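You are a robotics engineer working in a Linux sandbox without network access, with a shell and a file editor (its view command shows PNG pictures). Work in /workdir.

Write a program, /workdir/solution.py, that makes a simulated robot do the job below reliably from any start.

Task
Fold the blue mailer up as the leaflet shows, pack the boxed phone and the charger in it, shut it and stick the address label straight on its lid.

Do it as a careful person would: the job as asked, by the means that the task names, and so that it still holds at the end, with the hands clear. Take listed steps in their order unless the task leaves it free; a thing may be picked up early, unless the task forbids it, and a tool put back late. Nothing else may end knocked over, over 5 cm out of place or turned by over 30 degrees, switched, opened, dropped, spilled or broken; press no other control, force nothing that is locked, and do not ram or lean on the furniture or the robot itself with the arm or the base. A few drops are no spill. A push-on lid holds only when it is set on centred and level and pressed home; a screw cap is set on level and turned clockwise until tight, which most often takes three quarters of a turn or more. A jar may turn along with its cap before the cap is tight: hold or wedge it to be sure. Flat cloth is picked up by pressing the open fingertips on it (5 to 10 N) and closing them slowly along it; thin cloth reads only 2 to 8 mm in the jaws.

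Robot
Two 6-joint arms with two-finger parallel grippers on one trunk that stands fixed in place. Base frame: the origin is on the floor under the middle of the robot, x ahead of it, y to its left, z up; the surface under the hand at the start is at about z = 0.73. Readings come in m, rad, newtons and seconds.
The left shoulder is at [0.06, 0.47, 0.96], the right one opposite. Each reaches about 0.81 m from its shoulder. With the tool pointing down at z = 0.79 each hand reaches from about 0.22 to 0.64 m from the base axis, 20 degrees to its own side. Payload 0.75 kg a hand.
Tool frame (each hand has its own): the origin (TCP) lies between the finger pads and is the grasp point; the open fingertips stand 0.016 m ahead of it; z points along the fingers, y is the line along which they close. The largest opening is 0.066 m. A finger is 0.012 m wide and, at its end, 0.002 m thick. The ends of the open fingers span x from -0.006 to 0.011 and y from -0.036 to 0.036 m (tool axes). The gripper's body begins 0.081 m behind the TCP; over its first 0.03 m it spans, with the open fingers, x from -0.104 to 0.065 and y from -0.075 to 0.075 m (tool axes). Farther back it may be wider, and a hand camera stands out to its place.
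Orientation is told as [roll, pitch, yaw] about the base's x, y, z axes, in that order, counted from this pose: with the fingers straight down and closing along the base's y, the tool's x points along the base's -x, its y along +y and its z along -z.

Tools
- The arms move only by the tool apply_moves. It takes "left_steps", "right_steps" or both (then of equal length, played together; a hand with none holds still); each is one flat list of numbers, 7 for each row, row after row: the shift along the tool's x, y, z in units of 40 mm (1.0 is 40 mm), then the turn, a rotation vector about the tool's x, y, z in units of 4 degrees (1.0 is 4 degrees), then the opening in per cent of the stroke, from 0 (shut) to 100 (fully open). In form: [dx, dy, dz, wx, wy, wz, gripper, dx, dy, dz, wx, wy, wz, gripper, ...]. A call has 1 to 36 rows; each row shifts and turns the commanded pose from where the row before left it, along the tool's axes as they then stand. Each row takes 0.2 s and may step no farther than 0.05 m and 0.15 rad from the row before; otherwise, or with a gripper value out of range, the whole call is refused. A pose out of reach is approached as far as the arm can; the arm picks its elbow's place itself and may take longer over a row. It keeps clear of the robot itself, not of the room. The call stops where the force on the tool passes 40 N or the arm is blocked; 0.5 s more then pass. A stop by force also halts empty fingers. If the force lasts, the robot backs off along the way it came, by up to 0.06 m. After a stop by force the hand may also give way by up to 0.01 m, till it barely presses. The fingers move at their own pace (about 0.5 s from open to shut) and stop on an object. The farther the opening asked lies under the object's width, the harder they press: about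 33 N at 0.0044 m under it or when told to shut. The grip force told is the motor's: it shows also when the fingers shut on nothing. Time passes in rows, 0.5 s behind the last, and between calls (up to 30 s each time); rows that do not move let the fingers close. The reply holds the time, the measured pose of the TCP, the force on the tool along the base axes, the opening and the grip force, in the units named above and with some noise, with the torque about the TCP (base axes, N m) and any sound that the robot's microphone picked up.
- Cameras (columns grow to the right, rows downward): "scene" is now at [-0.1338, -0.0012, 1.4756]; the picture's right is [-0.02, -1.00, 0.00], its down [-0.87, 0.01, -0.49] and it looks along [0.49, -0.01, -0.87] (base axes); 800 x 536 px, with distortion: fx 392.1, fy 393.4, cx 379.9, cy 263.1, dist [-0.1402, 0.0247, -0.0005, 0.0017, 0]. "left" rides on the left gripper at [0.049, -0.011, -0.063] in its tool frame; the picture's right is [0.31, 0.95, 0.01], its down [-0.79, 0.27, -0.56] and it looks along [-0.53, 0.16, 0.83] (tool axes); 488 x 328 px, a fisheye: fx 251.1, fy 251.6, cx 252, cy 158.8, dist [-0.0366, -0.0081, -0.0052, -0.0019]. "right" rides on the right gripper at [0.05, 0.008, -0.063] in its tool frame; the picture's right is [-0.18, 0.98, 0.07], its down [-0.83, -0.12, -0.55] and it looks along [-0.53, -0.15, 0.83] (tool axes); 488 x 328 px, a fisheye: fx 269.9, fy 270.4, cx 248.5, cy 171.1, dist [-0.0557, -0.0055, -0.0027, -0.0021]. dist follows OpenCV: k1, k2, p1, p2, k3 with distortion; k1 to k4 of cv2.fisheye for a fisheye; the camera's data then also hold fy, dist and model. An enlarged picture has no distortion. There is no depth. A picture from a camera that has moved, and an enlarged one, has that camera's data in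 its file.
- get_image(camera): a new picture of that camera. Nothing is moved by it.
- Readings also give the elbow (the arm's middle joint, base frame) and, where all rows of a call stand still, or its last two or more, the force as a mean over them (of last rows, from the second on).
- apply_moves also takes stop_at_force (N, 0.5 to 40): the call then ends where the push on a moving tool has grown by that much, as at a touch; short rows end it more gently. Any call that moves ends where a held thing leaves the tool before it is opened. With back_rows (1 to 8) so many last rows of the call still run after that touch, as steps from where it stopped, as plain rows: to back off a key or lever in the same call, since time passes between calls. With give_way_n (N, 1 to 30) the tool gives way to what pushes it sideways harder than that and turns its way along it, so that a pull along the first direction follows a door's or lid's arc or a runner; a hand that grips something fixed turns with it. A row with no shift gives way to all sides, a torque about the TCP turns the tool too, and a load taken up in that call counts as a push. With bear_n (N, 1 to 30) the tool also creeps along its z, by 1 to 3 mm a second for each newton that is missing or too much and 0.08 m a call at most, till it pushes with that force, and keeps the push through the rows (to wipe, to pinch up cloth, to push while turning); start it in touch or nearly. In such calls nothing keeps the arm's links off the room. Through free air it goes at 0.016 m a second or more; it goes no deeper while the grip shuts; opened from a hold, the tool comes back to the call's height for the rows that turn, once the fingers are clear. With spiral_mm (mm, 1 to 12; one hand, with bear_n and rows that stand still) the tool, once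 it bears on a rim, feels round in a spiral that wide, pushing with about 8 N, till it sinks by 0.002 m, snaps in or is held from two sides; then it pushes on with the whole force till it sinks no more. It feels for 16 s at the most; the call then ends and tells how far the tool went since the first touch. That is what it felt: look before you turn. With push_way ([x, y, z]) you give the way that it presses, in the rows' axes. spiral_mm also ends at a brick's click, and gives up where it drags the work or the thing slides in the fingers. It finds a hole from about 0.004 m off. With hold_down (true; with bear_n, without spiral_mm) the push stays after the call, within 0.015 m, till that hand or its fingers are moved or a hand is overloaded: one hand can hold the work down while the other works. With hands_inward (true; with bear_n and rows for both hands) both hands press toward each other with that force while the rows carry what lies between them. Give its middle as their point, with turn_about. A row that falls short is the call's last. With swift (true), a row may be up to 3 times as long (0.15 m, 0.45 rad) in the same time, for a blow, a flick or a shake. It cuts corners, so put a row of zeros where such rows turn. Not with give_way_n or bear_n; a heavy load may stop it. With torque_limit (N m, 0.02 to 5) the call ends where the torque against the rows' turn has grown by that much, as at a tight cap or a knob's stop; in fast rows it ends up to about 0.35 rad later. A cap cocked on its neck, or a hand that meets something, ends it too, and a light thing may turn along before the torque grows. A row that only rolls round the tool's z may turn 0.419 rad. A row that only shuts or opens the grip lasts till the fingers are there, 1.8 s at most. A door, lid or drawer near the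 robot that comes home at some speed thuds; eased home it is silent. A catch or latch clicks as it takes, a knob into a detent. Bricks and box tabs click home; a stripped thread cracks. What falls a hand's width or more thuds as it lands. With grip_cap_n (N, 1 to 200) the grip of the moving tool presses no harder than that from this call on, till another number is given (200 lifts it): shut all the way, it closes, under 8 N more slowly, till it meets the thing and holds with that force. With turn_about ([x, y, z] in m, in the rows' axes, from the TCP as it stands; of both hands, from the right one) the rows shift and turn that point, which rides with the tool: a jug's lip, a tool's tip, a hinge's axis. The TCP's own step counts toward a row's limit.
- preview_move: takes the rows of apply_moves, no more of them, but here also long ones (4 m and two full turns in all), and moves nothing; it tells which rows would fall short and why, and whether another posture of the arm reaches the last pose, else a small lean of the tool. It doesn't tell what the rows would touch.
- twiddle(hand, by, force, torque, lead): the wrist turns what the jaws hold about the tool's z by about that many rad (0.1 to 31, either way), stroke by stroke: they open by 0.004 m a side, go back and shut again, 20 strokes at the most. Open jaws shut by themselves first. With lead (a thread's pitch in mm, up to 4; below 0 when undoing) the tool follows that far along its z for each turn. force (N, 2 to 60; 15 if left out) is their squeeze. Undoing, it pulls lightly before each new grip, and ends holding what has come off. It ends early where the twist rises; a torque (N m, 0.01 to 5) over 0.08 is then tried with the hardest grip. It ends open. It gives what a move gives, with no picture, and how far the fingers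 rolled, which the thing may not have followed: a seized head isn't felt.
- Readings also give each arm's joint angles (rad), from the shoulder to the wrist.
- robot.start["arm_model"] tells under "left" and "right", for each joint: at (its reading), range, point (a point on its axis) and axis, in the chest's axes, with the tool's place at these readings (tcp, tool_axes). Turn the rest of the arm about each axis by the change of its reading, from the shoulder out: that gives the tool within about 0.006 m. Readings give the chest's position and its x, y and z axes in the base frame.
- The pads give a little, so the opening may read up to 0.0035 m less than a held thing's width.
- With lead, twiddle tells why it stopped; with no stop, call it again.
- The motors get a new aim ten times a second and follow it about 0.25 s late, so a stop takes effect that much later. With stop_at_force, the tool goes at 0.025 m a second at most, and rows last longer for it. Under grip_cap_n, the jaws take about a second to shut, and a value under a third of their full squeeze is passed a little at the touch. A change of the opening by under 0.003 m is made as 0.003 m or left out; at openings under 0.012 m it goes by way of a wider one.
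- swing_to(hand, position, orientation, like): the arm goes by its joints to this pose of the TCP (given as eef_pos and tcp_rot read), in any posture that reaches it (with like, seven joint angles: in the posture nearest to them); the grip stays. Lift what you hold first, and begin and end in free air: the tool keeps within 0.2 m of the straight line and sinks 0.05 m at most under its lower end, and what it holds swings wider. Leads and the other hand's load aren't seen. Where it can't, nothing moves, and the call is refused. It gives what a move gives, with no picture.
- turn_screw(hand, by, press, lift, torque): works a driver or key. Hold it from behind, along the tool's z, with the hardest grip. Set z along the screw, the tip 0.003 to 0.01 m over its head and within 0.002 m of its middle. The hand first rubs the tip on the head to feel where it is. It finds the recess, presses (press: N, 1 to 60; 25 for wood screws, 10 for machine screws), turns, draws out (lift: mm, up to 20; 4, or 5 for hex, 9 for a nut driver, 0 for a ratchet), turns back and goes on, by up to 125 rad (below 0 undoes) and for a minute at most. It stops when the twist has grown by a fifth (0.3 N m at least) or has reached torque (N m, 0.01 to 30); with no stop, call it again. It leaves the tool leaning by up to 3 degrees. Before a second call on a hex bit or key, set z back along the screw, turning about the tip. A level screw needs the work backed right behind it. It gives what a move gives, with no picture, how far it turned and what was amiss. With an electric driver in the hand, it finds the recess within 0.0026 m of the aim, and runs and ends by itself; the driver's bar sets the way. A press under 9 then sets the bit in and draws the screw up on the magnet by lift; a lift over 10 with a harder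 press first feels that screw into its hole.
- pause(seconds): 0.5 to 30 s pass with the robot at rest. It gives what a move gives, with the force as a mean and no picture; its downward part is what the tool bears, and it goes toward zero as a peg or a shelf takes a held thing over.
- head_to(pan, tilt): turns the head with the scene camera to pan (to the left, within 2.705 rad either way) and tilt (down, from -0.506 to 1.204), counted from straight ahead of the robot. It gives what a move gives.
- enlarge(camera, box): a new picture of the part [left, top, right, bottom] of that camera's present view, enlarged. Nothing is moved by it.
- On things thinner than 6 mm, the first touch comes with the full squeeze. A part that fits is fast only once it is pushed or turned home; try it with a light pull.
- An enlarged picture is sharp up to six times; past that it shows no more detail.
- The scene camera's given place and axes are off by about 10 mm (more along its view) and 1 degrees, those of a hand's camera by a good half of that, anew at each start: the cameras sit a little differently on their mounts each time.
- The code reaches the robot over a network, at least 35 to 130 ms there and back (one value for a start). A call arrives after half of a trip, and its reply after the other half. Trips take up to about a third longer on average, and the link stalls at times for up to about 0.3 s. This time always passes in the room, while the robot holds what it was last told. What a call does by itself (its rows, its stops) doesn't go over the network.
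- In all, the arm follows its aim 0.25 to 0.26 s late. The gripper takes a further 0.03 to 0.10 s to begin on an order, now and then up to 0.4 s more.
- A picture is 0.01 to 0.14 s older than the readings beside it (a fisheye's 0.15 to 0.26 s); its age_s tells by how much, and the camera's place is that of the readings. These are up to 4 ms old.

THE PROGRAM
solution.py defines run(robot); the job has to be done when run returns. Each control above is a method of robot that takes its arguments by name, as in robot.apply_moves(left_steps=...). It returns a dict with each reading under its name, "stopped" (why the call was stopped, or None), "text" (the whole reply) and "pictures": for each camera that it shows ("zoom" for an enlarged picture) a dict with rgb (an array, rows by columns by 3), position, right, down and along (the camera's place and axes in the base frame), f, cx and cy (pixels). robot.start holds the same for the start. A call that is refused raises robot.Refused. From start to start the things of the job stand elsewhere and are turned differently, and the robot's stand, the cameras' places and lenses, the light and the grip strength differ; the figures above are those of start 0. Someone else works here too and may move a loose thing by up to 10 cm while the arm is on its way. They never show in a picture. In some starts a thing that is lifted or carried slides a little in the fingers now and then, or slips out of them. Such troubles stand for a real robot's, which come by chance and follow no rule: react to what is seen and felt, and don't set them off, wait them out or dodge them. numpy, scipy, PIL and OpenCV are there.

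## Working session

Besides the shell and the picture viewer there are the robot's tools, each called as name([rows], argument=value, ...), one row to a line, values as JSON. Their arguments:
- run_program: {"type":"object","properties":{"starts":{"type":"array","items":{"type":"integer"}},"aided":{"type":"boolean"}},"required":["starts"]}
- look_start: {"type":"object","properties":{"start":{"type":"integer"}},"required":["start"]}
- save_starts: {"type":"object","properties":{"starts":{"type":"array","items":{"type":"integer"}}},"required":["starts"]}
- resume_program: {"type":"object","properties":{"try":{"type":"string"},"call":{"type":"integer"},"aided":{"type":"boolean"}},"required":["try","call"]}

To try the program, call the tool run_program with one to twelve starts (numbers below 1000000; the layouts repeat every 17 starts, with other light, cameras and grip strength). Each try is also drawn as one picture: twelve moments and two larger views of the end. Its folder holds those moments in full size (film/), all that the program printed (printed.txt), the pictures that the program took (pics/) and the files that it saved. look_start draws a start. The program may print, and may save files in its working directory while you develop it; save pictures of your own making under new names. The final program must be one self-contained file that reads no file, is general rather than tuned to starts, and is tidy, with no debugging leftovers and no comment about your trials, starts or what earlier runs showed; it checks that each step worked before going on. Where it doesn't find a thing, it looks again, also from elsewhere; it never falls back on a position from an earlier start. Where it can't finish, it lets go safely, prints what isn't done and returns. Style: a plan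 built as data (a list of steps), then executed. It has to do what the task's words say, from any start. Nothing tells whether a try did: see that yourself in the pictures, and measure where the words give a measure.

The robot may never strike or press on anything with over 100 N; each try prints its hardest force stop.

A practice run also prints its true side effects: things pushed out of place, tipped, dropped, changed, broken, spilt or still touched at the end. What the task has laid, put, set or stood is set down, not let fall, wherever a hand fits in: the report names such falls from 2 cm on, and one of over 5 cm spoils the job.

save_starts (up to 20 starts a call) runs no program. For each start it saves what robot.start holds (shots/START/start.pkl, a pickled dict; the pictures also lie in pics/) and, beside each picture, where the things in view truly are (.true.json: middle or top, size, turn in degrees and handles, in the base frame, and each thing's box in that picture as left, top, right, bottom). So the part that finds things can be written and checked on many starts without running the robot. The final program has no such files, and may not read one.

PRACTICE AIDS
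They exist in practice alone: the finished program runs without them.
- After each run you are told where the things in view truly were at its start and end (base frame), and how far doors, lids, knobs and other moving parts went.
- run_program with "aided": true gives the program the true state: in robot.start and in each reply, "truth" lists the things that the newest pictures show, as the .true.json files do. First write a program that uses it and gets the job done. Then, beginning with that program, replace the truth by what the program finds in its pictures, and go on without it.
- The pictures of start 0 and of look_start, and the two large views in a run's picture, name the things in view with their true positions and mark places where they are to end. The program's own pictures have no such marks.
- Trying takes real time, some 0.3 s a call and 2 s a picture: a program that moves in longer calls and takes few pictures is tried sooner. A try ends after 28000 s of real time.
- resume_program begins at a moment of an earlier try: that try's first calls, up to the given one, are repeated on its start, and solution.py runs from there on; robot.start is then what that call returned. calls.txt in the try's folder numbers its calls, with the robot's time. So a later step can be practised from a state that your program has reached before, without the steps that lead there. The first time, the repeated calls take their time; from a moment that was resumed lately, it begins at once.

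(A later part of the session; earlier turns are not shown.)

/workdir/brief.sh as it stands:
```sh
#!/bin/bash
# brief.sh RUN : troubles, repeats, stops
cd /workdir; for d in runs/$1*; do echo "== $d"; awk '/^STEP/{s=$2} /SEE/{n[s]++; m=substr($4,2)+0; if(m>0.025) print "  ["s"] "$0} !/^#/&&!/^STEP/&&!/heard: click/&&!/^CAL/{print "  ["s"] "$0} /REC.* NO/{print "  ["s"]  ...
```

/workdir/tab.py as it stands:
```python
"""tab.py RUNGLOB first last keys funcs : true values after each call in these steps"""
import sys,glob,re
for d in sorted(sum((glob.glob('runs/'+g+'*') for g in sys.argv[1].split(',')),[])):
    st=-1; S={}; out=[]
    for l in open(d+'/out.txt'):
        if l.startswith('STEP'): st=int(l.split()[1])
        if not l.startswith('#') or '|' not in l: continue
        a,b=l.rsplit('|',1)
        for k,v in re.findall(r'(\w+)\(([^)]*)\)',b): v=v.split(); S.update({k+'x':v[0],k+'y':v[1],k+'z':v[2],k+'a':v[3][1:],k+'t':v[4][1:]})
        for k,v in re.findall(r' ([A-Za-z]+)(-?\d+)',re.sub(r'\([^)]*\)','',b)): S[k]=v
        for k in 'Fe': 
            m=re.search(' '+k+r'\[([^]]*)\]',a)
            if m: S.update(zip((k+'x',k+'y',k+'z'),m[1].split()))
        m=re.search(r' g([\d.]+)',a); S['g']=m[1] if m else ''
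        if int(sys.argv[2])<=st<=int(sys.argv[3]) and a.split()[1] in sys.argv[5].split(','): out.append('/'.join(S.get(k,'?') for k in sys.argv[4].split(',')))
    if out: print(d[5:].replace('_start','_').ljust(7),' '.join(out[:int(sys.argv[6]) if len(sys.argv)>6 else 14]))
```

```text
truly, at the start (base frame, m): blue mailer middle [0.269, 0.019, 0.732], turned -97.0 degrees; boxed phone middle [0.466, 0.292, 0.739], turned -149.0 degrees; blue mailer inside top [0.273, 0.019, 0.733], turned -97.0 degrees; charger middle [0.249, 0.375, 0.739], turned 146.0 degrees; address label middle [0.399, -0.221, 0.806], turned -109.0 degrees; small grey plug middle [0.441, 0.517, 0.734], turned -51.0 degrees; blue mailer right outer wall middle [0.253, -0.103, 0.732], turned to -0.0 degrees (shut 90.0, open 0.0); blue mailer right back ear middle [0.334, -0.102, 0.732], turned to 0.0 degrees (shut 90.0, open 0.0); blue mailer back wall middle [0.349, 0.009, 0.732], turned to -0.0 degrees (shut 90.0, open 0.0); blue mailer right wall top middle [0.249, -0.135, 0.732], turned to -0.0 degrees (shut 90.0, open 0.0); blue mailer right front ear middle [0.176, -0.082, 0.732], turned to -0.0 degrees (shut 90.0, open 0.0); blue phone middle [0.605, 0.546, 0.775], turned -90.0 degrees; blue mailer front wall middle [0.189, 0.03, 0.732], turned to -0.0 degrees (shut 90.0, open 0.0); grey lead middle [0.309, 0.511, 0.732]; blue mailer right inner wall middle [0.245, -0.167, 0.732], turned to -0.0 degrees (shut 90.0, open 0.0); blue mailer right lid wing middle [0.415, -0.104, 0.732], turned to 0.0 degrees (shut 90.0, open 0.0)
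truly, at the end (base frame, m): blue mailer middle [0.269, 0.019, 0.732], turned -97.0 degrees; boxed phone middle [0.466, 0.292, 0.739], turned -149.0 degrees; blue mailer inside top [0.273, 0.019, 0.733], turned -97.0 degrees; charger middle [0.249, 0.375, 0.739], turned 146.0 degrees; address label middle [0.399, -0.221, 0.806], turned -109.0 degrees; grey lead middle [0.309, 0.511, 0.732]; small grey plug middle [0.441, 0.517, 0.734], turned -51.0 degrees; blue mailer left inner wall middle [0.293, 0.206, 0.732], turned to -0.0 degrees (shut 90.0, open 0.0); wide grey plug middle [0.417, 0.579, 0.735], turned -62.0 degrees; label feeder middle [0.442, -0.236, 0.768], turned -109.0 degrees; blue mailer left wall top middle [0.289, 0.174, 0.732], turned to -0.0 degrees (shut 90.0, open 0.0); blue mailer right inner wall middle [0.245, -0.167, 0.732], turned to -0.0 degrees (shut 90.0, open 0.0); black lead middle [0.368, 0.658, 0.732]; blue mailer left outer wall middle [0.285, 0.141, 0.732], turned to -0.0 degrees (shut 90.0, open 0.0); blue mailer right wall top middle [0.249, -0.135, 0.732], turned to -0.0 degrees (shut 90.0, open 0.0); blue mailer left front ear middle [0.204, 0.141, 0.732], turned to -0.0 degrees (shut 90.0, open 0.0)
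truly, parts that move: blue mailer right outer wall turns from 90 (shut) to 0 (open) degrees: -0 at the start, -0 to -0 on the way, -0 at the end; blue mailer right back ear turns from 90 (shut) to 0 (open) degrees: 0 at the start, 0 to 0 on the way, 0 at the end; blue mailer back wall turns from 90 (shut) to 0 (open) degrees: -0 at the start, -0 to -0 on the way, -0 at the end; blue mailer right wall top turns from 90 (shut) to 0 (open) degrees: -0 at the start, -0 to -0 on the way, -0 at the end; blue mailer right front ear turns from 90 (shut) to 0 (open) degrees: -0 at the start, -0 to -0 on the way, -0 at the end; blue mailer front wall turns from 90 (shut) to 0 (open) degrees: -0 at the start, -0 to -0 on the way, -0 at the end; blue mailer right inner wall turns from 90 (shut) to 0 (open) degrees: -0 at the start, -0 to -0 on the way, -0 at the end; blue mailer right lid wing turns from 90 (shut) to 0 (open) degrees: 0 at the start, 0 to 0 on the way, 0 at the end

start 28: the program ran to its end; ended at 1225 s after 445 calls; force stops 0; side effects: none; picture: runs/081_start28/film.png
truly, at the start (base frame, m): blue mailer middle [0.313, 0.065, 0.732], turned -102.0 degrees; boxed phone middle [0.544, 0.259, 0.739], turned 43.0 degrees; blue mailer inside top [0.317, 0.064, 0.734], turned -102.0 degrees; charger middle [0.281, 0.327, 0.739], turned 111.0 degrees; address label middle [0.355, -0.286, 0.806], turned -65.0 degrees; blue mailer right outer wall middle [0.287, -0.055, 0.732], turned to -0.0 degrees (shut 90.0, open 0.0); blue mailer right wall top middle [0.28, -0.087, 0.732], turned to -0.0 degrees (shut 90.0, open 0.0); blue mailer left inner wall middle [0.353, 0.249, 0.732], turned to -0.0 degrees (shut 90.0, open 0.0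); blue mailer right front ear middle [0.211, -0.027, 0.732], turned to -0.0 degrees (shut 90.0, open 0.0); blue mailer right back ear middle [0.367, -0.062, 0.732], turned to 0.0 degrees (shut 90.0, open 0.0); blue mailer right inner wall middle [0.273, -0.118, 0.732], turned to -0.0 degrees (shut 90.0, open 0.0); blue mailer left wall top middle [0.347, 0.218, 0.732], turned to -0.0 degrees (shut 90.0, open 0.0); blue mailer left outer wall middle [0.34, 0.185, 0.732], turned to -0.0 degrees (shut 90.0, open 0.0); blue mailer front wall middle [0.234, 0.083, 0.732], turned to 0.0 degrees (shut 90.0, open 0.0); blue mailer back wall middle [0.392, 0.048, 0.732], turned to -0.0 degrees (shut 90.0, open 0.0); blue mailer left back ear middle [0.415, 0.158, 0.732], turned to 0.0 degrees (shut 90.0, open 0.0)
truly, at the end (base frame, m): blue mailer middle [0.357, 0.053, 0.732], turned -89.0 degrees; blue mailer inside top [0.361, 0.053, 0.734], turned -89.0 degrees; charger middle [0.354, 0.044, 0.759], turned 91.0 degrees; address label middle [0.36, 0.035, 0.791], turned -86.0 degrees; blue mailer right wall top middle [0.358, -0.037, 0.791], turned to 92.9 degrees (shut 90.0, open 0.0); blue mailer left wall top middle [0.356, 0.143, 0.791], turned to 91.5 degrees (shut 90.0, open 0.0); label feeder middle [0.396, -0.267, 0.768], turned -65.0 degrees; blue mailer right outer wall middle [0.358, -0.041, 0.762], turned to 89.5 degrees (shut 90.0, open 0.0); blue mailer left outer wall middle [0.356, 0.146, 0.762], turned to 89.5 degrees (shut 90.0, open 0.0); blue mailer right front ear middle [0.328, -0.038, 0.761], turned to 89.4 degrees (shut 90.0, open 0.0); blue mailer left front ear middle [0.327, 0.143, 0.761], turned to 89.4 degrees (shut 90.0, open 0.0); blue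 mailer right inner wall middle [0.358, -0.034, 0.762], turned to 86.4 degrees (shut 90.0, open 0.0); blue mailer right lid wing middle [0.359, -0.029, 0.767], turned to 89.8 degrees (shut 90.0, open 0.0); blue mailer left inner wall middle [0.356, 0.139, 0.762], turned to 87.8 degrees (shut 90.0, open 0.0); blue mailer left lid wing middle [0.357, 0.134, 0.767], turned to 91.9 degrees (shut 90.0, open 0.0); blue mailer right back ear middle [0.386, -0.037, 0.76], turned to 89.5 degrees (shut 90.0, open 0.0)
truly, parts that move: blue mailer right outer wall turns from 90 (shut) to 0 (open) degrees: -0 at the start, -0 to 90.4 on the way, 89.5 at the end; blue mailer right wall top turns from 90 (shut) to 0 (open) degrees: -0 at the start, -0 to 94.7 on the way, 92.9 at the end; blue mailer left inner wall turns from 90 (shut) to 0 (open) degrees: -0 at the start, -0 to 110.8 on the way, 87.8 at the end; blue mailer right front ear turns from 90 (shut) to 0 (open) degrees: -0 at the start, -11.8 to 165.8 on the way, 89.4 at the end; blue mailer right back ear turns from 90 (shut) to 0 (open) degrees: 0 at the start, -1 to 168.1 on the way, 89.5 at the end; blue mailer right inner wall turns from 90 (shut) to 0 (open) degrees: -0 at the start, -0 to 110.4 on the way, 86.4 at the end; blue mailer left wall top turns from 90 (shut) to 0 (open) degrees: -0 at the start, -0 to 99.4 on the way, 91.5 at the end; blue mailer left outer wall turns from 90 (shut) to 0 (open) degrees: -0 at the start, -0.1 to 90.5 on the way, 89.5 at the end

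start 30: the program ran to its end; ended at 1289 s after 477 calls; force stops 0; side effects: none; picture: runs/081_start30/film.png
truly, at the start (base frame, m): blue mailer middle [0.332, -0.087, 0.721], turned -96.0 degrees; boxed phone middle [0.537, 0.073, 0.728], turned 178.0 degrees; blue mailer inside top [0.336, -0.087, 0.723], turned -96.0 degrees; charger middle [0.268, 0.262, 0.729], turned -77.0 degrees; address label middle [0.458, -0.444, 0.795], turned -106.0 degrees; blue mailer left inner wall middle [0.352, 0.1, 0.721], turned to -0.0 degrees (shut 90.0, open 0.0); blue mailer left wall top middle [0.348, 0.068, 0.721], turned to -0.0 degrees (shut 90.0, open 0.0); blue mailer left outer wall middle [0.345, 0.036, 0.721], turned to -0.0 degrees (shut 90.0, open 0.0); blue mailer left front ear middle [0.265, 0.033, 0.721], turned to -0.0 degrees (shut 90.0, open 0.0); blue mailer left back ear middle [0.423, 0.017, 0.721], turned to 0.0 degrees (shut 90.0, open 0.0); blue mailer right inner wall middle [0.313, -0.274, 0.721], turned to -0.0 degrees (shut 90.0, open 0.0); blue mailer left lid wing middle [0.503, -0.001, 0.721], turned to 0.0 degrees (shut 90.0, open 0.0); blue mailer right wall top middle [0.316, -0.242, 0.721], turned to -0.0 degrees (shut 90.0, open 0.0); blue mailer right back ear middle [0.4, -0.207, 0.721], turned to 0.0 degrees (shut 90.0, open 0.0); blue mailer front wall middle [0.252, -0.078, 0.721], turned to 0.0 degrees (shut 90.0, open 0.0); blue mailer right outer wall middle [0.32, -0.209, 0.721], turned to -0.0 degrees (shut 90.0, open 0.0)
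truly, at the end (base frame, m): blue mailer middle [0.357, -0.004, 0.721], turned -89.0 degrees; charger middle [0.357, 0.001, 0.749], turned -89.0 degrees; address label middle [0.359, -0.022, 0.78], turned -88.0 degrees; blue mailer right wall top middle [0.359, -0.094, 0.78], turned to 92.8 degrees (shut 90.0, open 0.0); blue mailer left wall top middle [0.356, 0.087, 0.78], turned to 94.6 degrees (shut 90.0, open 0.0); blue mailer right outer wall middle [0.359, -0.097, 0.751], turned to 89.5 degrees (shut 90.0, open 0.0); blue mailer left outer wall middle [0.356, 0.09, 0.751], turned to 89.6 degrees (shut 90.0, open 0.0); blue mailer right front ear middle [0.33, -0.094, 0.75], turned to 89.4 degrees (shut 90.0, open 0.0); blue mailer right inner wall middle [0.359, -0.09, 0.752], turned to 86.5 degrees (shut 90.0, open 0.0); blue mailer left front ear middle [0.326, 0.086, 0.75], turned to 89.4 degrees (shut 90.0, open 0.0); blue mailer right lid wing middle [0.36, -0.085, 0.757], turned to 91.2 degrees (shut 90.0, open 0.0); blue mailer left inner wall middle [0.356, 0.083, 0.751], turned to 84.7 degrees (shut 90.0, open 0.0); blue mailer left lid wing middle [0.357, 0.078, 0.757], turned to 91.5 degrees (shut 90.0, open 0.0); blue mailer right back ear middle [0.387, -0.093, 0.749], turned to 89.5 degrees (shut 90.0, open 0.0); blue mailer lid middle [0.358, -0.004, 0.778], turned to 91.5 degrees (shut 90.0, open 0.0); grey lead middle [0.389, 0.414, 0.722]
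truly, parts that move: blue mailer left inner wall turns from 90 (shut) to 0 (open) degrees: -0 at the start, -0 to 110.6 on the way, 84.7 at the end; blue mailer left wall top turns from 90 (shut) to 0 (open) degrees: -0 at the start, -0 to 99.5 on the way, 94.6 at the end; blue mailer left outer wall turns from 90 (shut) to 0 (open) degrees: -0 at the start, -0.6 to 90.4 on the way, 89.6 at the end; blue mailer left front ear turns from 90 (shut) to 0 (open) degrees: -0 at the start, -11.4 to 168.1 on the way, 89.4 at the end; blue mailer left back ear turns from 90 (shut) to 0 (open) degrees: 0 at the start, -6.2 to 166.6 on the way, 89.5 at the end; blue mailer right inner wall turns from 90 (shut) to 0 (open) degrees: -0 at the start, -0 to 110.2 on the way, 86.5 at the end; blue mailer left lid wing turns from 90 (shut) to 0 (open) degrees: 0 at the start, -16.5 to 158.1 on the way, 91.5 at the end; blue mailer right wall top turns from 90 (shut) to 0 (open) degrees: -0 at the start, -0 to 94.9 on the way, 92.8 at the end

start 32: the program ran to its end; ended at 1225 s after 451 calls; force stops 0; side effects: none; picture: runs/081_start32/film.png
truly, at the start (base frame, m): blue mailer middle [0.374, -0.041, 0.73], turned -78.0 degrees; boxed phone middle [0.52, 0.188, 0.737], turned -27.0 degrees; blue mailer inside top [0.378, -0.041, 0.732], turned -78.0 degrees; charger middle [0.252, 0.354, 0.738], turned -23.0 degrees; address label middle [0.468, -0.375, 0.804], turned -114.0 degrees; blue mailer right front ear middle [0.319, -0.168, 0.73], turned to -0.0 degrees (shut 90.0, open 0.0); blue mailer right outer wall middle [0.399, -0.162, 0.73], turned to -0.0 degrees (shut 90.0, open 0.0); blue mailer right wall top middle [0.406, -0.194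, 0.73], turned to -0.0 degrees (shut 90.0, open 0.0); blue mailer front wall middle [0.295, -0.058, 0.73], turned to 0.0 degrees (shut 90.0, open 0.0); blue mailer left inner wall middle [0.335, 0.142, 0.73], turned to -0.0 degrees (shut 90.0, open 0.0); blue mailer right inner wall middle [0.413, -0.225, 0.73], turned to -0.0 degrees (shut 90.0, open 0.0); blue mailer left wall top middle [0.342, 0.111, 0.73], turned to -0.0 degrees (shut 90.0, open 0.0); blue mailer left outer wall middle [0.349, 0.079, 0.73], turned to -0.0 degrees (shut 90.0, open 0.0); blue mailer left front ear middle [0.273, 0.052, 0.73], turned to -0.0 degrees (shut 90.0, open 0.0); blue mailer right back ear middle [0.475, -0.135, 0.73], turned to 0.0 degrees (shut 90.0, open 0.0); blue mailer left back ear middle [0.429, 0.085, 0.73], turned to 0.0 degrees (shut 90.0, open 0.0)
truly, at the end (base frame, m): blue mailer middle [0.352, 0.023, 0.73], turned -88.0 degrees; charger middle [0.358, 0.023, 0.758], turned -89.0 degrees; address label middle [0.353, 0.004, 0.789], turned -87.0 degrees; blue mailer right wall top middle [0.355, -0.067, 0.789], turned to 92.2 degrees (shut 90.0, open 0.0); blue mailer left wall top middle [0.35, 0.114, 0.789], turned to 88.9 degrees (shut 90.0, open 0.0); blue mailer right outer wall middle [0.355, -0.07, 0.76], turned to 89.5 degrees (shut 90.0, open 0.0); blue mailer left outer wall middle [0.35, 0.117, 0.76], turned to 89.5 degrees (shut 90.0, open 0.0); blue mailer right front ear middle [0.326, -0.068, 0.759], turned to 89.4 degrees (shut 90.0, open 0.0); blue mailer left front ear middle [0.321, 0.113, 0.759], turned to 89.4 degrees (shut 90.0, open 0.0); blue mailer right lid wing middle [0.356, -0.059, 0.766], turned to 89.0 degrees (shut 90.0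, open 0.0); blue mailer right inner wall middle [0.355, -0.063, 0.76], turned to 87.1 degrees (shut 90.0, open 0.0); blue mailer left inner wall middle [0.35, 0.11, 0.761], turned to 90.4 degrees (shut 90.0, open 0.0); blue mailer left lid wing middle [0.351, 0.105, 0.766], turned to 91.9 degrees (shut 90.0, open 0.0); grey lead middle [0.361, 0.418, 0.731]; blue mailer lid middle [0.353, 0.023, 0.787], turned to 91.4 degrees (shut 90.0, open 0.0); blue mailer tuck flap middle [0.304, 0.022, 0.759], turned to 88.1 degrees (shut 90.0, open 0.0)
truly, parts that move: blue mailer right front ear turns from 90 (shut) to 0 (open) degrees: -0 at the start, -23.4 to 165.4 on the way, 89.4 at the end; blue mailer right outer wall turns from 90 (shut) to 0 (open) degrees: -0 at the start, -0 to 90.5 on the way, 89.5 at the end; blue mailer right wall top turns from 90 (shut) to 0 (open) degrees: -0 at the start, -0 to 97.8 on the way, 92.2 at the end; blue mailer front wall turns from 90 (shut) to 0 (open) degrees: 0 at the start, 0 to 144.7 on the way, 89.3 at the end; blue mailer left inner wall turns from 90 (shut) to 0 (open) degrees: -0 at the start, -0 to 110.5 on the way, 90.4 at the end; blue mailer right inner wall turns from 90 (shut) to 0 (open) degrees: -0 at the start, -0 to 110.6 on the way, 87.1 at the end; blue mailer left wall top turns from 90 (shut) to 0 (open) degrees: -0 at the start, -0 to 99 on the way, 88.9 at the end; blue mailer left outer wall turns from 90 (shut) to 0 (open) degrees: -0 at the start, -0.1 to 90.5 on the way, 89.5 at the end
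```

```bash
cd /workdir; ./brief.sh 081 150 | grep -v "File\|~~~\|\^\^\^\|try: main\|job.prepare\|save(job\|raise Tr\|Traceback"; python3 tab.py 081 21 21 L,T,boxx shut_lid 10
```

```text
== runs/081_start0
  [12]    STOP 269 stopped in row 5 (right hand): the held thing left the tool; the commanded pose is now the measured one
  [23] END 24 call 450 t 1231
== runs/081_start18
  [] #56 REC charg left NO s0.17 sh0.10 274 294 y54.3 err(25 59 -0.7) | 
  [] find the things and make room: the charger has been moved
  [12]    STOP 300 stopped in row 5 (right hand): the held thing left the tool; the commanded pose is now the measured one
  [21]    STOP 424 stopped in row 8 (left hand): the held thing left the tool; the commanded pose is now the measured one
  [23] END 24 call 482 t 1306
== runs/081_start19
  [23] END 24 call 432 t 1207
== runs/081_start21
  [21]    STOP 381 stopped in row 8 (left hand): the held thing left the tool; the commanded pose is now the measured one
  [23] END 24 call 439 t 1208
== runs/081_start22
  [23] END 24 call 469 t 1270
== runs/081_start23
  [23] END 24 call 444 t 1214
== runs/081_start24
  [] find the mailer: the flat mailer isn't in sight
  [] find the mailer: the flat mailer isn't in sight
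  [] find the mailer: the flat mailer isn't in sight
  [] <run_path>.Trouble: it didn't work in three tries
== runs/081_start25
  [] #44 REC charg left NO s0.12 sh0.07 516 266 y-45.9 err(24 -57 30.1) |  ch(492 323 736 y-76 t0)
  [] find the things and make room: the charger has been moved
  [16] #330 REC boxed scene NO s0.55 sh0.32 369 -20 y96.9 err(-3 -2 6.9) | 
  [21]    STOP 397 stopped in row 8 (left hand): the held thing left the tool; the commanded pose is now the measured one
  [23] END 24 call 455 t 1242
== runs/081_start27
  [] find the mailer: the flat mailer isn't in sight
  [] find the mailer: the flat mailer isn't in sight
  [] find the mailer: the flat mailer isn't in sight
  [] <run_path>.Trouble: it didn't work in three tries
== runs/081_start28
  [21]    STOP 387 stopped in row 8 (left hand): the held thing left the tool; the commanded pose is now the measured one
  [23] END 24 call 445 t 1224
== runs/081_start30
  [16]    STOP 328 stopped in row 12 (left hand): the held thing left the tool; the commanded pose is now the measured one
  [16] pack the boxed phone: stopped in row 12 (left hand): the held thing left the tool
  [16] #335 REC boxed scene NO s0.84 sh0.67 358 10 y89.4 err(-59 -228 -32.6) | 
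  [16] #337 REC boxed left NO s0.40 sh0.33 536 313 y-5.8 err(119 75 52.2) | 
  [16] pack the boxed phone: the boxed phone has been moved
  [16] #344 REC boxed scene NO s0.85 sh0.87 360 10 y89.5 err(-57 -228 -32.5) | 
  [23] END 24 call 477 t 1288
== runs/081_start32
  [21]    STOP 392 stopped in row 8 (left hand): the held thing left the tool; the commanded pose is now the measured one
  [23] END 24 call 451 t 1224
081_0   45/80/341 45/80/341 41/133/336 67/137/336 67/137/336 68/137/336 68/104/336 68/104/336 86/94/336 91/94/336
081_18  45/80/341 45/80/341 44/138/338 66/138/338 66/138/338 68/138/338 68/105/338 68/105/338 86/94/338 91/94/338
081_19  43/82/323 43/82/323 40/143/318 64/143/318 64/143/318 66/144/318 66/111/320 66/105/320 85/94/320 91/94/320
081_21  42/83/329 42/83/329 44/138/323 66/138/325 66/138/325 68/138/325 68/104/325 68/104/325 87/93/325 91/93/325
081_22  44/81/315 44/81/315 43/139/312 67/139/312 67/139/312 67/139/312 70/104/314 70/104/314 87/93/314 91/93/314
081_23  42/83/357 42/83/357 40/136/352 63/136/352 63/136/352 66/136/352 66/106/352 66/106/354 84/95/354 90/95/354
081_25  43/81/337 43/81/337 44/138/333 67/139/333 67/139/333 67/139/333 67/106/333 67/104/333 85/95/333 91/95/333
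081_28  45/79/356 45/79/356 47/132/354 70/132/356 70/130/356 70/130/356 70/103/356 70/103/356 86/94/356 92/94/356
081_30  44/80/357 44/80/357 45/134/357 66/134/357 66/134/357 66/134/357 68/104/357 68/104/357 86/94/357 91/94/357
081_32  44/81/352 44/81/352 45/137/349 69/135/351 69/135/351 69/135/351 69/104/351 69/104/351 86/94/351 92/94/351
```

```bash
cd /workdir && ls && wc -l src/* && ls runs/081_start24 runs/081_start24/pics runs/081_start27/pics && cat src/c_cam.py src/d_blank.py
```

```text
__pycache__
brief.sh
build.sh
cal2.py
dry.py
dryall.sh
ed
exp
fit1.py
fit2.py
fit3.py
fit4.py
fit5.py
fit6.py
fit7.py
fit8.py
geo0.py
geo1.py
last.sh
lib.py
log.sh
mkout.py
mont.py
old
opt.py
pics
runs
shots
show.sh
solution.py
src
start0
sub.py
t1.py
t2.py
t3.py
t4.py
t5.py
t6.py
t7.py
tab.py
th1.py
top.py
tr.sh
tr1.py
tr2.py
tr3.py
tr4.py
tr5.py
vis.py
   206 src/a_base.py
   200 src/b_arms.py
    75 src/c_cam.py
   144 src/d_blank.py
    78 src/e_panels.py
   177 src/f_track.py
    95 src/g_things.py
   684 src/h_job.py
   188 src/i_look.py
   247 src/j_plan.py
  2094 total
runs/081_start24:
calls.txt
film
film.png
out.txt
pics
printed.txt
solution.py

runs/081_start24/pics:
000_left.json
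000_left.png
000_right.json
000_right.png
000_scene.json
000_scene.png
004_scene.json
004_scene.png
005_zoom.json
005_zoom.png
007_scene.json
007_scene.png
008_zoom.json
008_zoom.png
010_scene.json
010_scene.png
011_zoom.json
011_zoom.png
015_scene.json
015_scene.png
016_zoom.json
016_zoom.png
018_scene.json
018_scene.png
019_zoom.json
019_zoom.png
021_scene.json
021_scene.png
022_zoom.json
022_zoom.png
026_scene.json
026_scene.png
027_zoom.json
027_zoom.png
029_scene.json
029_scene.png
030_zoom.json
030_zoom.png
032_scene.json
032_scene.png
033_zoom.json
033_zoom.png

runs/081_start27/pics:
000_left.json
000_left.png
000_right.json
000_right.png
000_scene.json
000_scene.png
005_scene.json
005_scene.png
006_zoom.json
006_zoom.png
008_scene.json
008_scene.png
009_zoom.json
009_zoom.png
011_scene.json
011_scene.png
012_zoom.json
012_zoom.png
016_scene.json
016_scene.png
017_zoom.json
017_zoom.png
019_scene.json
019_scene.png
020_zoom.json
020_zoom.png
022_scene.json
022_scene.png
023_zoom.json
023_zoom.png
027_scene.json
027_scene.png
028_zoom.json
028_zoom.png
030_scene.json
030_scene.png
031_zoom.json
031_zoom.png
033_scene.json
033_scene.png
034_zoom.json
034_zoom.png


# The cameras

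class View:
    """One picture with its lens; T is the camera's pose (right, down, along)."""

    def __init__(self, picture):
        self.rgb = np.asarray(picture["rgb"], np.float32)
        axes = np.column_stack([picture[k] for k in ("right", "down", "along")])
        self.T = pose(Rotation.from_matrix(axes).as_matrix(), picture["position"])
        self.f = np.array([picture["f"], picture.get("fy") or picture["f"]], float)
        self.c = np.array([picture["cx"], picture["cy"]], float)
        self.fisheye = picture.get("model") == "fisheye"
        self.k = np.zeros(5) if picture.get("dist") is None else np.asarray(picture["dist"], float)
        self.size = np.array(self.rgb.shape[1::-1])

    def project(self, points, T=None):
        P = apply(inv(self.T if T is None else T), points)
        k = self.k
        if self.fisheye:
            r = np.hypot(P[..., 0], P[..., 1]) + 1e-12
            t = np.minimum(np.arctan2(r, P[..., 2]), 1.3)
            scale = t * (1 + t ** 2 * (k[0] + t ** 2 * (k[1] + t ** 2 * (k[2] + t ** 2 * k[3])))) / r
            return P[..., :2] * (scale * np.where(t < 1.3, 1, 3))[..., None] * self.f + self.c
        x, y = np.moveaxis(P[..., :2] / np.maximum(P[..., 2:], 1e-3), -1, 0)
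        r2 = np.minimum(x * x + y * y, 2.5)
        g = 1 + r2 * (k[0] + r2 * (k[1] + r2 * k[4]))
        return np.stack([x * g + 2 * k[2] * x * y + k[3] * (r2 + 2 * x * x),
                         y * g + 2 * k[3] * x * y + k[2] * (r2 + 2 * y * y)], -1) * self.f + self.c

    def rays(self, pixels):
        """Unit rays in the camera's own axes."""
        K = np.array([[self.f[0], 0, self.c[0]], [0, self.f[1], self.c[1]], [0, 0, 1]])
        pixels = np.asarray(pixels, float).reshape(-1, 1, 2)
        if self.fisheye:
            flat = cv2.fisheye.undistortPoints(pixels, K, self.k)
        else:
            flat = cv2.undistortPointsIter(pixels, K, self.k, None, None, (cv2.TERM_CRITERIA_COUNT, 20, 0))
        rays = np.column_stack([flat[:, 0], np.ones(len(flat))])
        return rays / np.linalg.norm(rays, axis=1, keepdims=True)

    def on_plane(self, pixels, z, T=None):
        T = self.T if T is None else T
        rays = self.rays(pixels) @ T[:3, :3].T
        return T[:3, 3] + rays * ((z - T[2, 3]) / np.minimum(rays[:, 2:], -0.02))

    def inside(self, pixels, margin=3):
        return ((pixels >= margin) & (pixels <= self.size - 1 - margin)).all(-1)


def sample(image, pixels):
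    pixels = np.asarray(pixels, np.float32)
    return cv2.remap(image, pixels[..., 0], pixels[..., 1], cv2.INTER_LINEAR, borderMode=cv2.BORDER_REPLICATE)


def disc(radius):
    return cv2.getStructuringElement(cv2.MORPH_ELLIPSE, (2 * radius + 1,) * 2)


def cover(view, solids):
    """The part of a picture that convex solids take up, with a margin."""
    image = np.zeros(view.size[::-1], np.uint8)
    for corners in solids:
        cv2.fillConvexPoly(image, cv2.convexHull(np.int32(view.project(corners))), 1)
    return cv2.dilate(image, disc(12)) > 0


def blueness(rgb):
    return np.minimum(rgb[..., 2] - 0.5 * (rgb[..., 0] + rgb[..., 1]), 3.0 * (rgb[..., 2] - rgb[..., 1]))


def blue_mask(rgb):
    rgb = cv2.GaussianBlur(rgb, (0, 0), 1.0)
    return blueness(rgb) > 0.24 * rgb[..., 2] + 6


# The flat blank, which also serves to calibrate the arms and cameras

CARD = 0.003
HALF_OUTLINE = np.array([
    (-99, 0), (-100.5, 5.5), (-104.5, 9.5), (-110, 11), (-110, 90), (-108.3, 90), (-106.8, 112.3), (-92.1, 136.8),
    (-58, 136.8), (-54.7, 133), (-54.7, 91), (-53, 91), (-53, 152.3), (-49.2, 152.3), (-49, 159), (-45.9, 215.1),
    (-11, 215.1), (11, 215.1), (45.9, 215.1), (49, 159), (49.2, 152.3), (53, 152.3), (53, 91), (54.7, 91), (54.7, 133),
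    (58, 136.8), (92.1, 136.8), (106.8, 112.3), (108.3, 90), (110, 90), (110, 82.5), (111.5, 82.5), (115.3, 94.6),
    (121.4, 105.4), (131.2, 115.3), (142.5, 124.3), (155.5, 131.8), (185.5, 131.8), (203.2, 82.9), (209.5, 82.9),
    (209.5, 77.7), (241.5, 77.7), (249.6, 75.5), (256.4, 70.6), (261, 63.5), (262.6, 56), (262.6, 0)]) / 1000
OUTLINE = np.vstack([HALF_OUTLINE, HALF_OUTLINE[-2:0:-1] * [1, -1]])


def outline_samples():
    points, along = [], []
    for a, b in zip(OUTLINE, np.roll(OUTLINE, -1, 0)):
        length, (x, y) = np.linalg.norm(b - a), np.abs(a + b) / 2
        if length < 0.006 or x < 0.002 or (0.052 < x < 0.056 and y < 0.125):
            continue
        n = max(1, int((length - 0.003) / 0.004))
        for s in 0.0015 + (np.arange(n) + 0.5) / n * (length - 0.003):
            points.append([*a + (b - a) * s / length, CARD])
            along.append([*(b - a) / length, 0])
    return np.array(points), np.array(along), np.cross(EZ, along)


RIM, RIM_ALONG, RIM_OUT = outline_samples()


def outline_distance_map():
    filled = cv2.fillPoly(np.zeros((1000, 1000), np.uint8), [np.round(OUTLINE * 1000 + 500).astype(np.int32)], 1)
    filled = cv2.morphologyEx(filled, cv2.MORPH_CLOSE, np.ones((3, 3), np.uint8))
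    return (ndimage.distance_transform_edt(1 - filled) - ndimage.distance_transform_edt(filled)) / 1000


OUTLINE_DISTANCE = outline_distance_map()


def find_blank(view, z):
    """Rough pose of the flat blank from the blue in a picture, and the share of it that was seen."""
    cell, half = 0.004, 75
    xs, ys = np.arange(-0.25, 1.05, cell), np.arange(-0.8, 0.8, cell)
    pixels = view.project(np.stack([*np.meshgrid(xs, ys), np.full((len(ys), len(xs)), z)], -1))
    blue = sample(blue_mask(view.rgb).astype(np.float32), pixels) * view.inside(pixels)
    best = (-1, None)
    for yaw in np.radians(np.arange(-180, 180, 3)):
        corners = np.round(OUTLINE @ rot_z(yaw)[:2, :2].T / cell + half).astype(np.int32)
        shape = cv2.fillPoly(np.zeros((2 * half + 1,) * 2, np.float32), [corners], 1)
        scores = cv2.matchTemplate(blue, 2 * shape - cv2.dilate(shape, np.ones((9, 9))), cv2.TM_CCORR) / shape.sum()
        _, score, _, (i, j) = cv2.minMaxLoc(scores)
        if score > best[0]:
            best = (score, flat_pose(xs[i + half], ys[j + half], z, yaw))
    return best[1], best[0]


def rim_edges(view, T, reach):
    """Where the blank's rim really shows near where a camera at T (in the blank's frame) should see it."""
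    at = view.project(RIM, T)
    tangent = view.project(RIM + 1e-4 * RIM_ALONG, T) - at
    normal = tangent[:, ::-1] * [-1, 1] / (np.linalg.norm(tangent, axis=1, keepdims=True) + 1e-12)
    normal *= np.sign((normal * (view.project(RIM + 1e-4 * RIM_OUT, T) - at)).sum(1, keepdims=True))
    steps = np.arange(-reach - 4, reach + 4.01, 0.5)
    colours = sample(view.rgb, at[:, None] + steps[:, None] * normal[:, None])
    blue = blueness(colours)
    fall = -ndimage.gaussian_filter1d(blue, 2, axis=1, order=1)
    i, k = np.arange(len(at)), fall[:, 8:-8].argmax(1) + 8
    a, b, c = fall[i, k - 1], fall[i, k], fall[i, k + 1]
    shift = steps[k] + 0.5 * np.clip(0.5 * (a - c) / (a - 2 * b + c - 1e-9), -1, 1)
    good = (view.inside(at, 8) & (blue[i, k - 6] > 0.2 * colours[i, k - 6, 2] + 6) & (b >= np.maximum(a, c))
            & (blue[i, k + 7] < 0.5 * blue[i, k - 6]) & (colours[i, k + 8, 0] > 1.3 * colours[i, k - 6, 0] + 10))
    return RIM[good], (at + normal * shift[:, None])[good], normal[good]


def edge_errors(view, T, edges):
    points, pixels, normals = edges
    return ((view.project(points, T) - pixels) * normals).sum(1)


def match_blank(view, blank):
    """The blank's rim as this picture shows it, or None if it doesn't show enough of it."""
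    T = inv(blank) @ view.T
    mask = cv2.morphologyEx(blue_mask(view.rgb).astype(np.uint8), cv2.MORPH_CLOSE, np.ones((3, 3), np.uint8))
    contours = [c[:, 0] for c in cv2.findContours(mask, cv2.RETR_EXTERNAL, cv2.CHAIN_APPROX_NONE)[0]
                if cv2.contourArea(c) > 1500]
    if not contours:
        return None
    pixels = np.vstack(contours)[::3]
    beside = cv2.dilate(view.rgb[..., 0], np.ones((9, 9), np.uint8))[pixels[:, 1], pixels[:, 0]]
    pixels = pixels[view.inside(pixels) & (beside > 1.4 * np.median(view.rgb[..., 0][mask > 0]) + 15)]
    if len(pixels) < 40:
        return None
    rays = view.rays(pixels)
    scale = [0.01] * 3 + [0.05] * 3

    def off_outline(x):
        C = T @ twist(x)
        way = rays @ C[:3, :3].T
        far = (CARD - C[2, 3]) / np.minimum(way[:, 2], -0.05)
        hits = (C[:3, 3] + way * far[:, None]) * 1000 + 500
        off = ndimage.map_coordinates(OUTLINE_DISTANCE, [hits[:, 1], hits[:, 0]], order=1, mode="nearest")
        return np.concatenate([off / far * view.f[0] * np.sqrt(np.abs(way[:, 2])), x[:3] / 0.003, x[3:] / 0.02])

    x = np.zeros(6)
    for tolerance in (25, 10, 3, 1):
        x = least_squares(off_outline, x, loss="cauchy", f_scale=tolerance, x_scale=scale, max_nfev=25).x
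    T = T @ twist(x)
    for reach in (5, 3, 2):
        edges = rim_edges(view, T, reach)
        if len(edges[0]) < 40:
            return None
        fit = least_squares(lambda x: edge_errors(view, T @ twist(x), edges), np.zeros(6), loss="cauchy",
                            f_scale=0.6, x_scale=scale, max_nfev=25)
        T = T @ twist(fit.x)
    good = np.abs(fit.fun) < 1.2
    return tuple(part[good] for part in edges) if good.mean() > 0.75 else None


def calibrate(body, sightings, blank):
    """Fit the encoders' offsets and the cameras' seats; give the blank's pose and the sightings that agree on it."""
    sightings = [(view, edges) for view, edges in sightings if edges]
    spread = np.concatenate([np.radians([0.7, 0.5, 0.6, 2.5, 1.5, 1.5]), [0.005] * 3, np.radians([0.5] * 3)] * 2
                            + [[0.008] * 3, np.radians([0.8] * 3)])

    def take(x):
        for i, hand in enumerate(HANDS):
            body.arms[hand].offsets, body.arms[hand].mount = x[12 * i:12 * i + 6], x[12 * i + 6:12 * i + 12]
        body.head_error = x[24:30]
        return flat_pose(*x[30:])

    def errors(x):
        back = inv(take(x))
        return np.concatenate([edge_errors(view, back @ body.camera_pose(view), edges) / 2
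                               for view, edges in sightings] + [x[:30] / spread])

    now = np.concatenate([part for arm in body.arms.values() for part in (arm.offsets, arm.mount)]
                         + [body.head_error, blank[:3, 3], [yaw_of(blank)]])
    while True:
        blank = take(least_squares(errors, now, x_scale=0.01, loss="soft_l1", f_scale=3, max_nfev=20).x)
        misfits = [np.abs(edge_errors(view, inv(blank) @ body.camera_pose(view), edges)).mean() for view, edges in sightings]
        if max(misfits) < 2.5 or len(sightings) == 1:
            return blank, sightings
        del sightings[np.argmax(misfits)]
```

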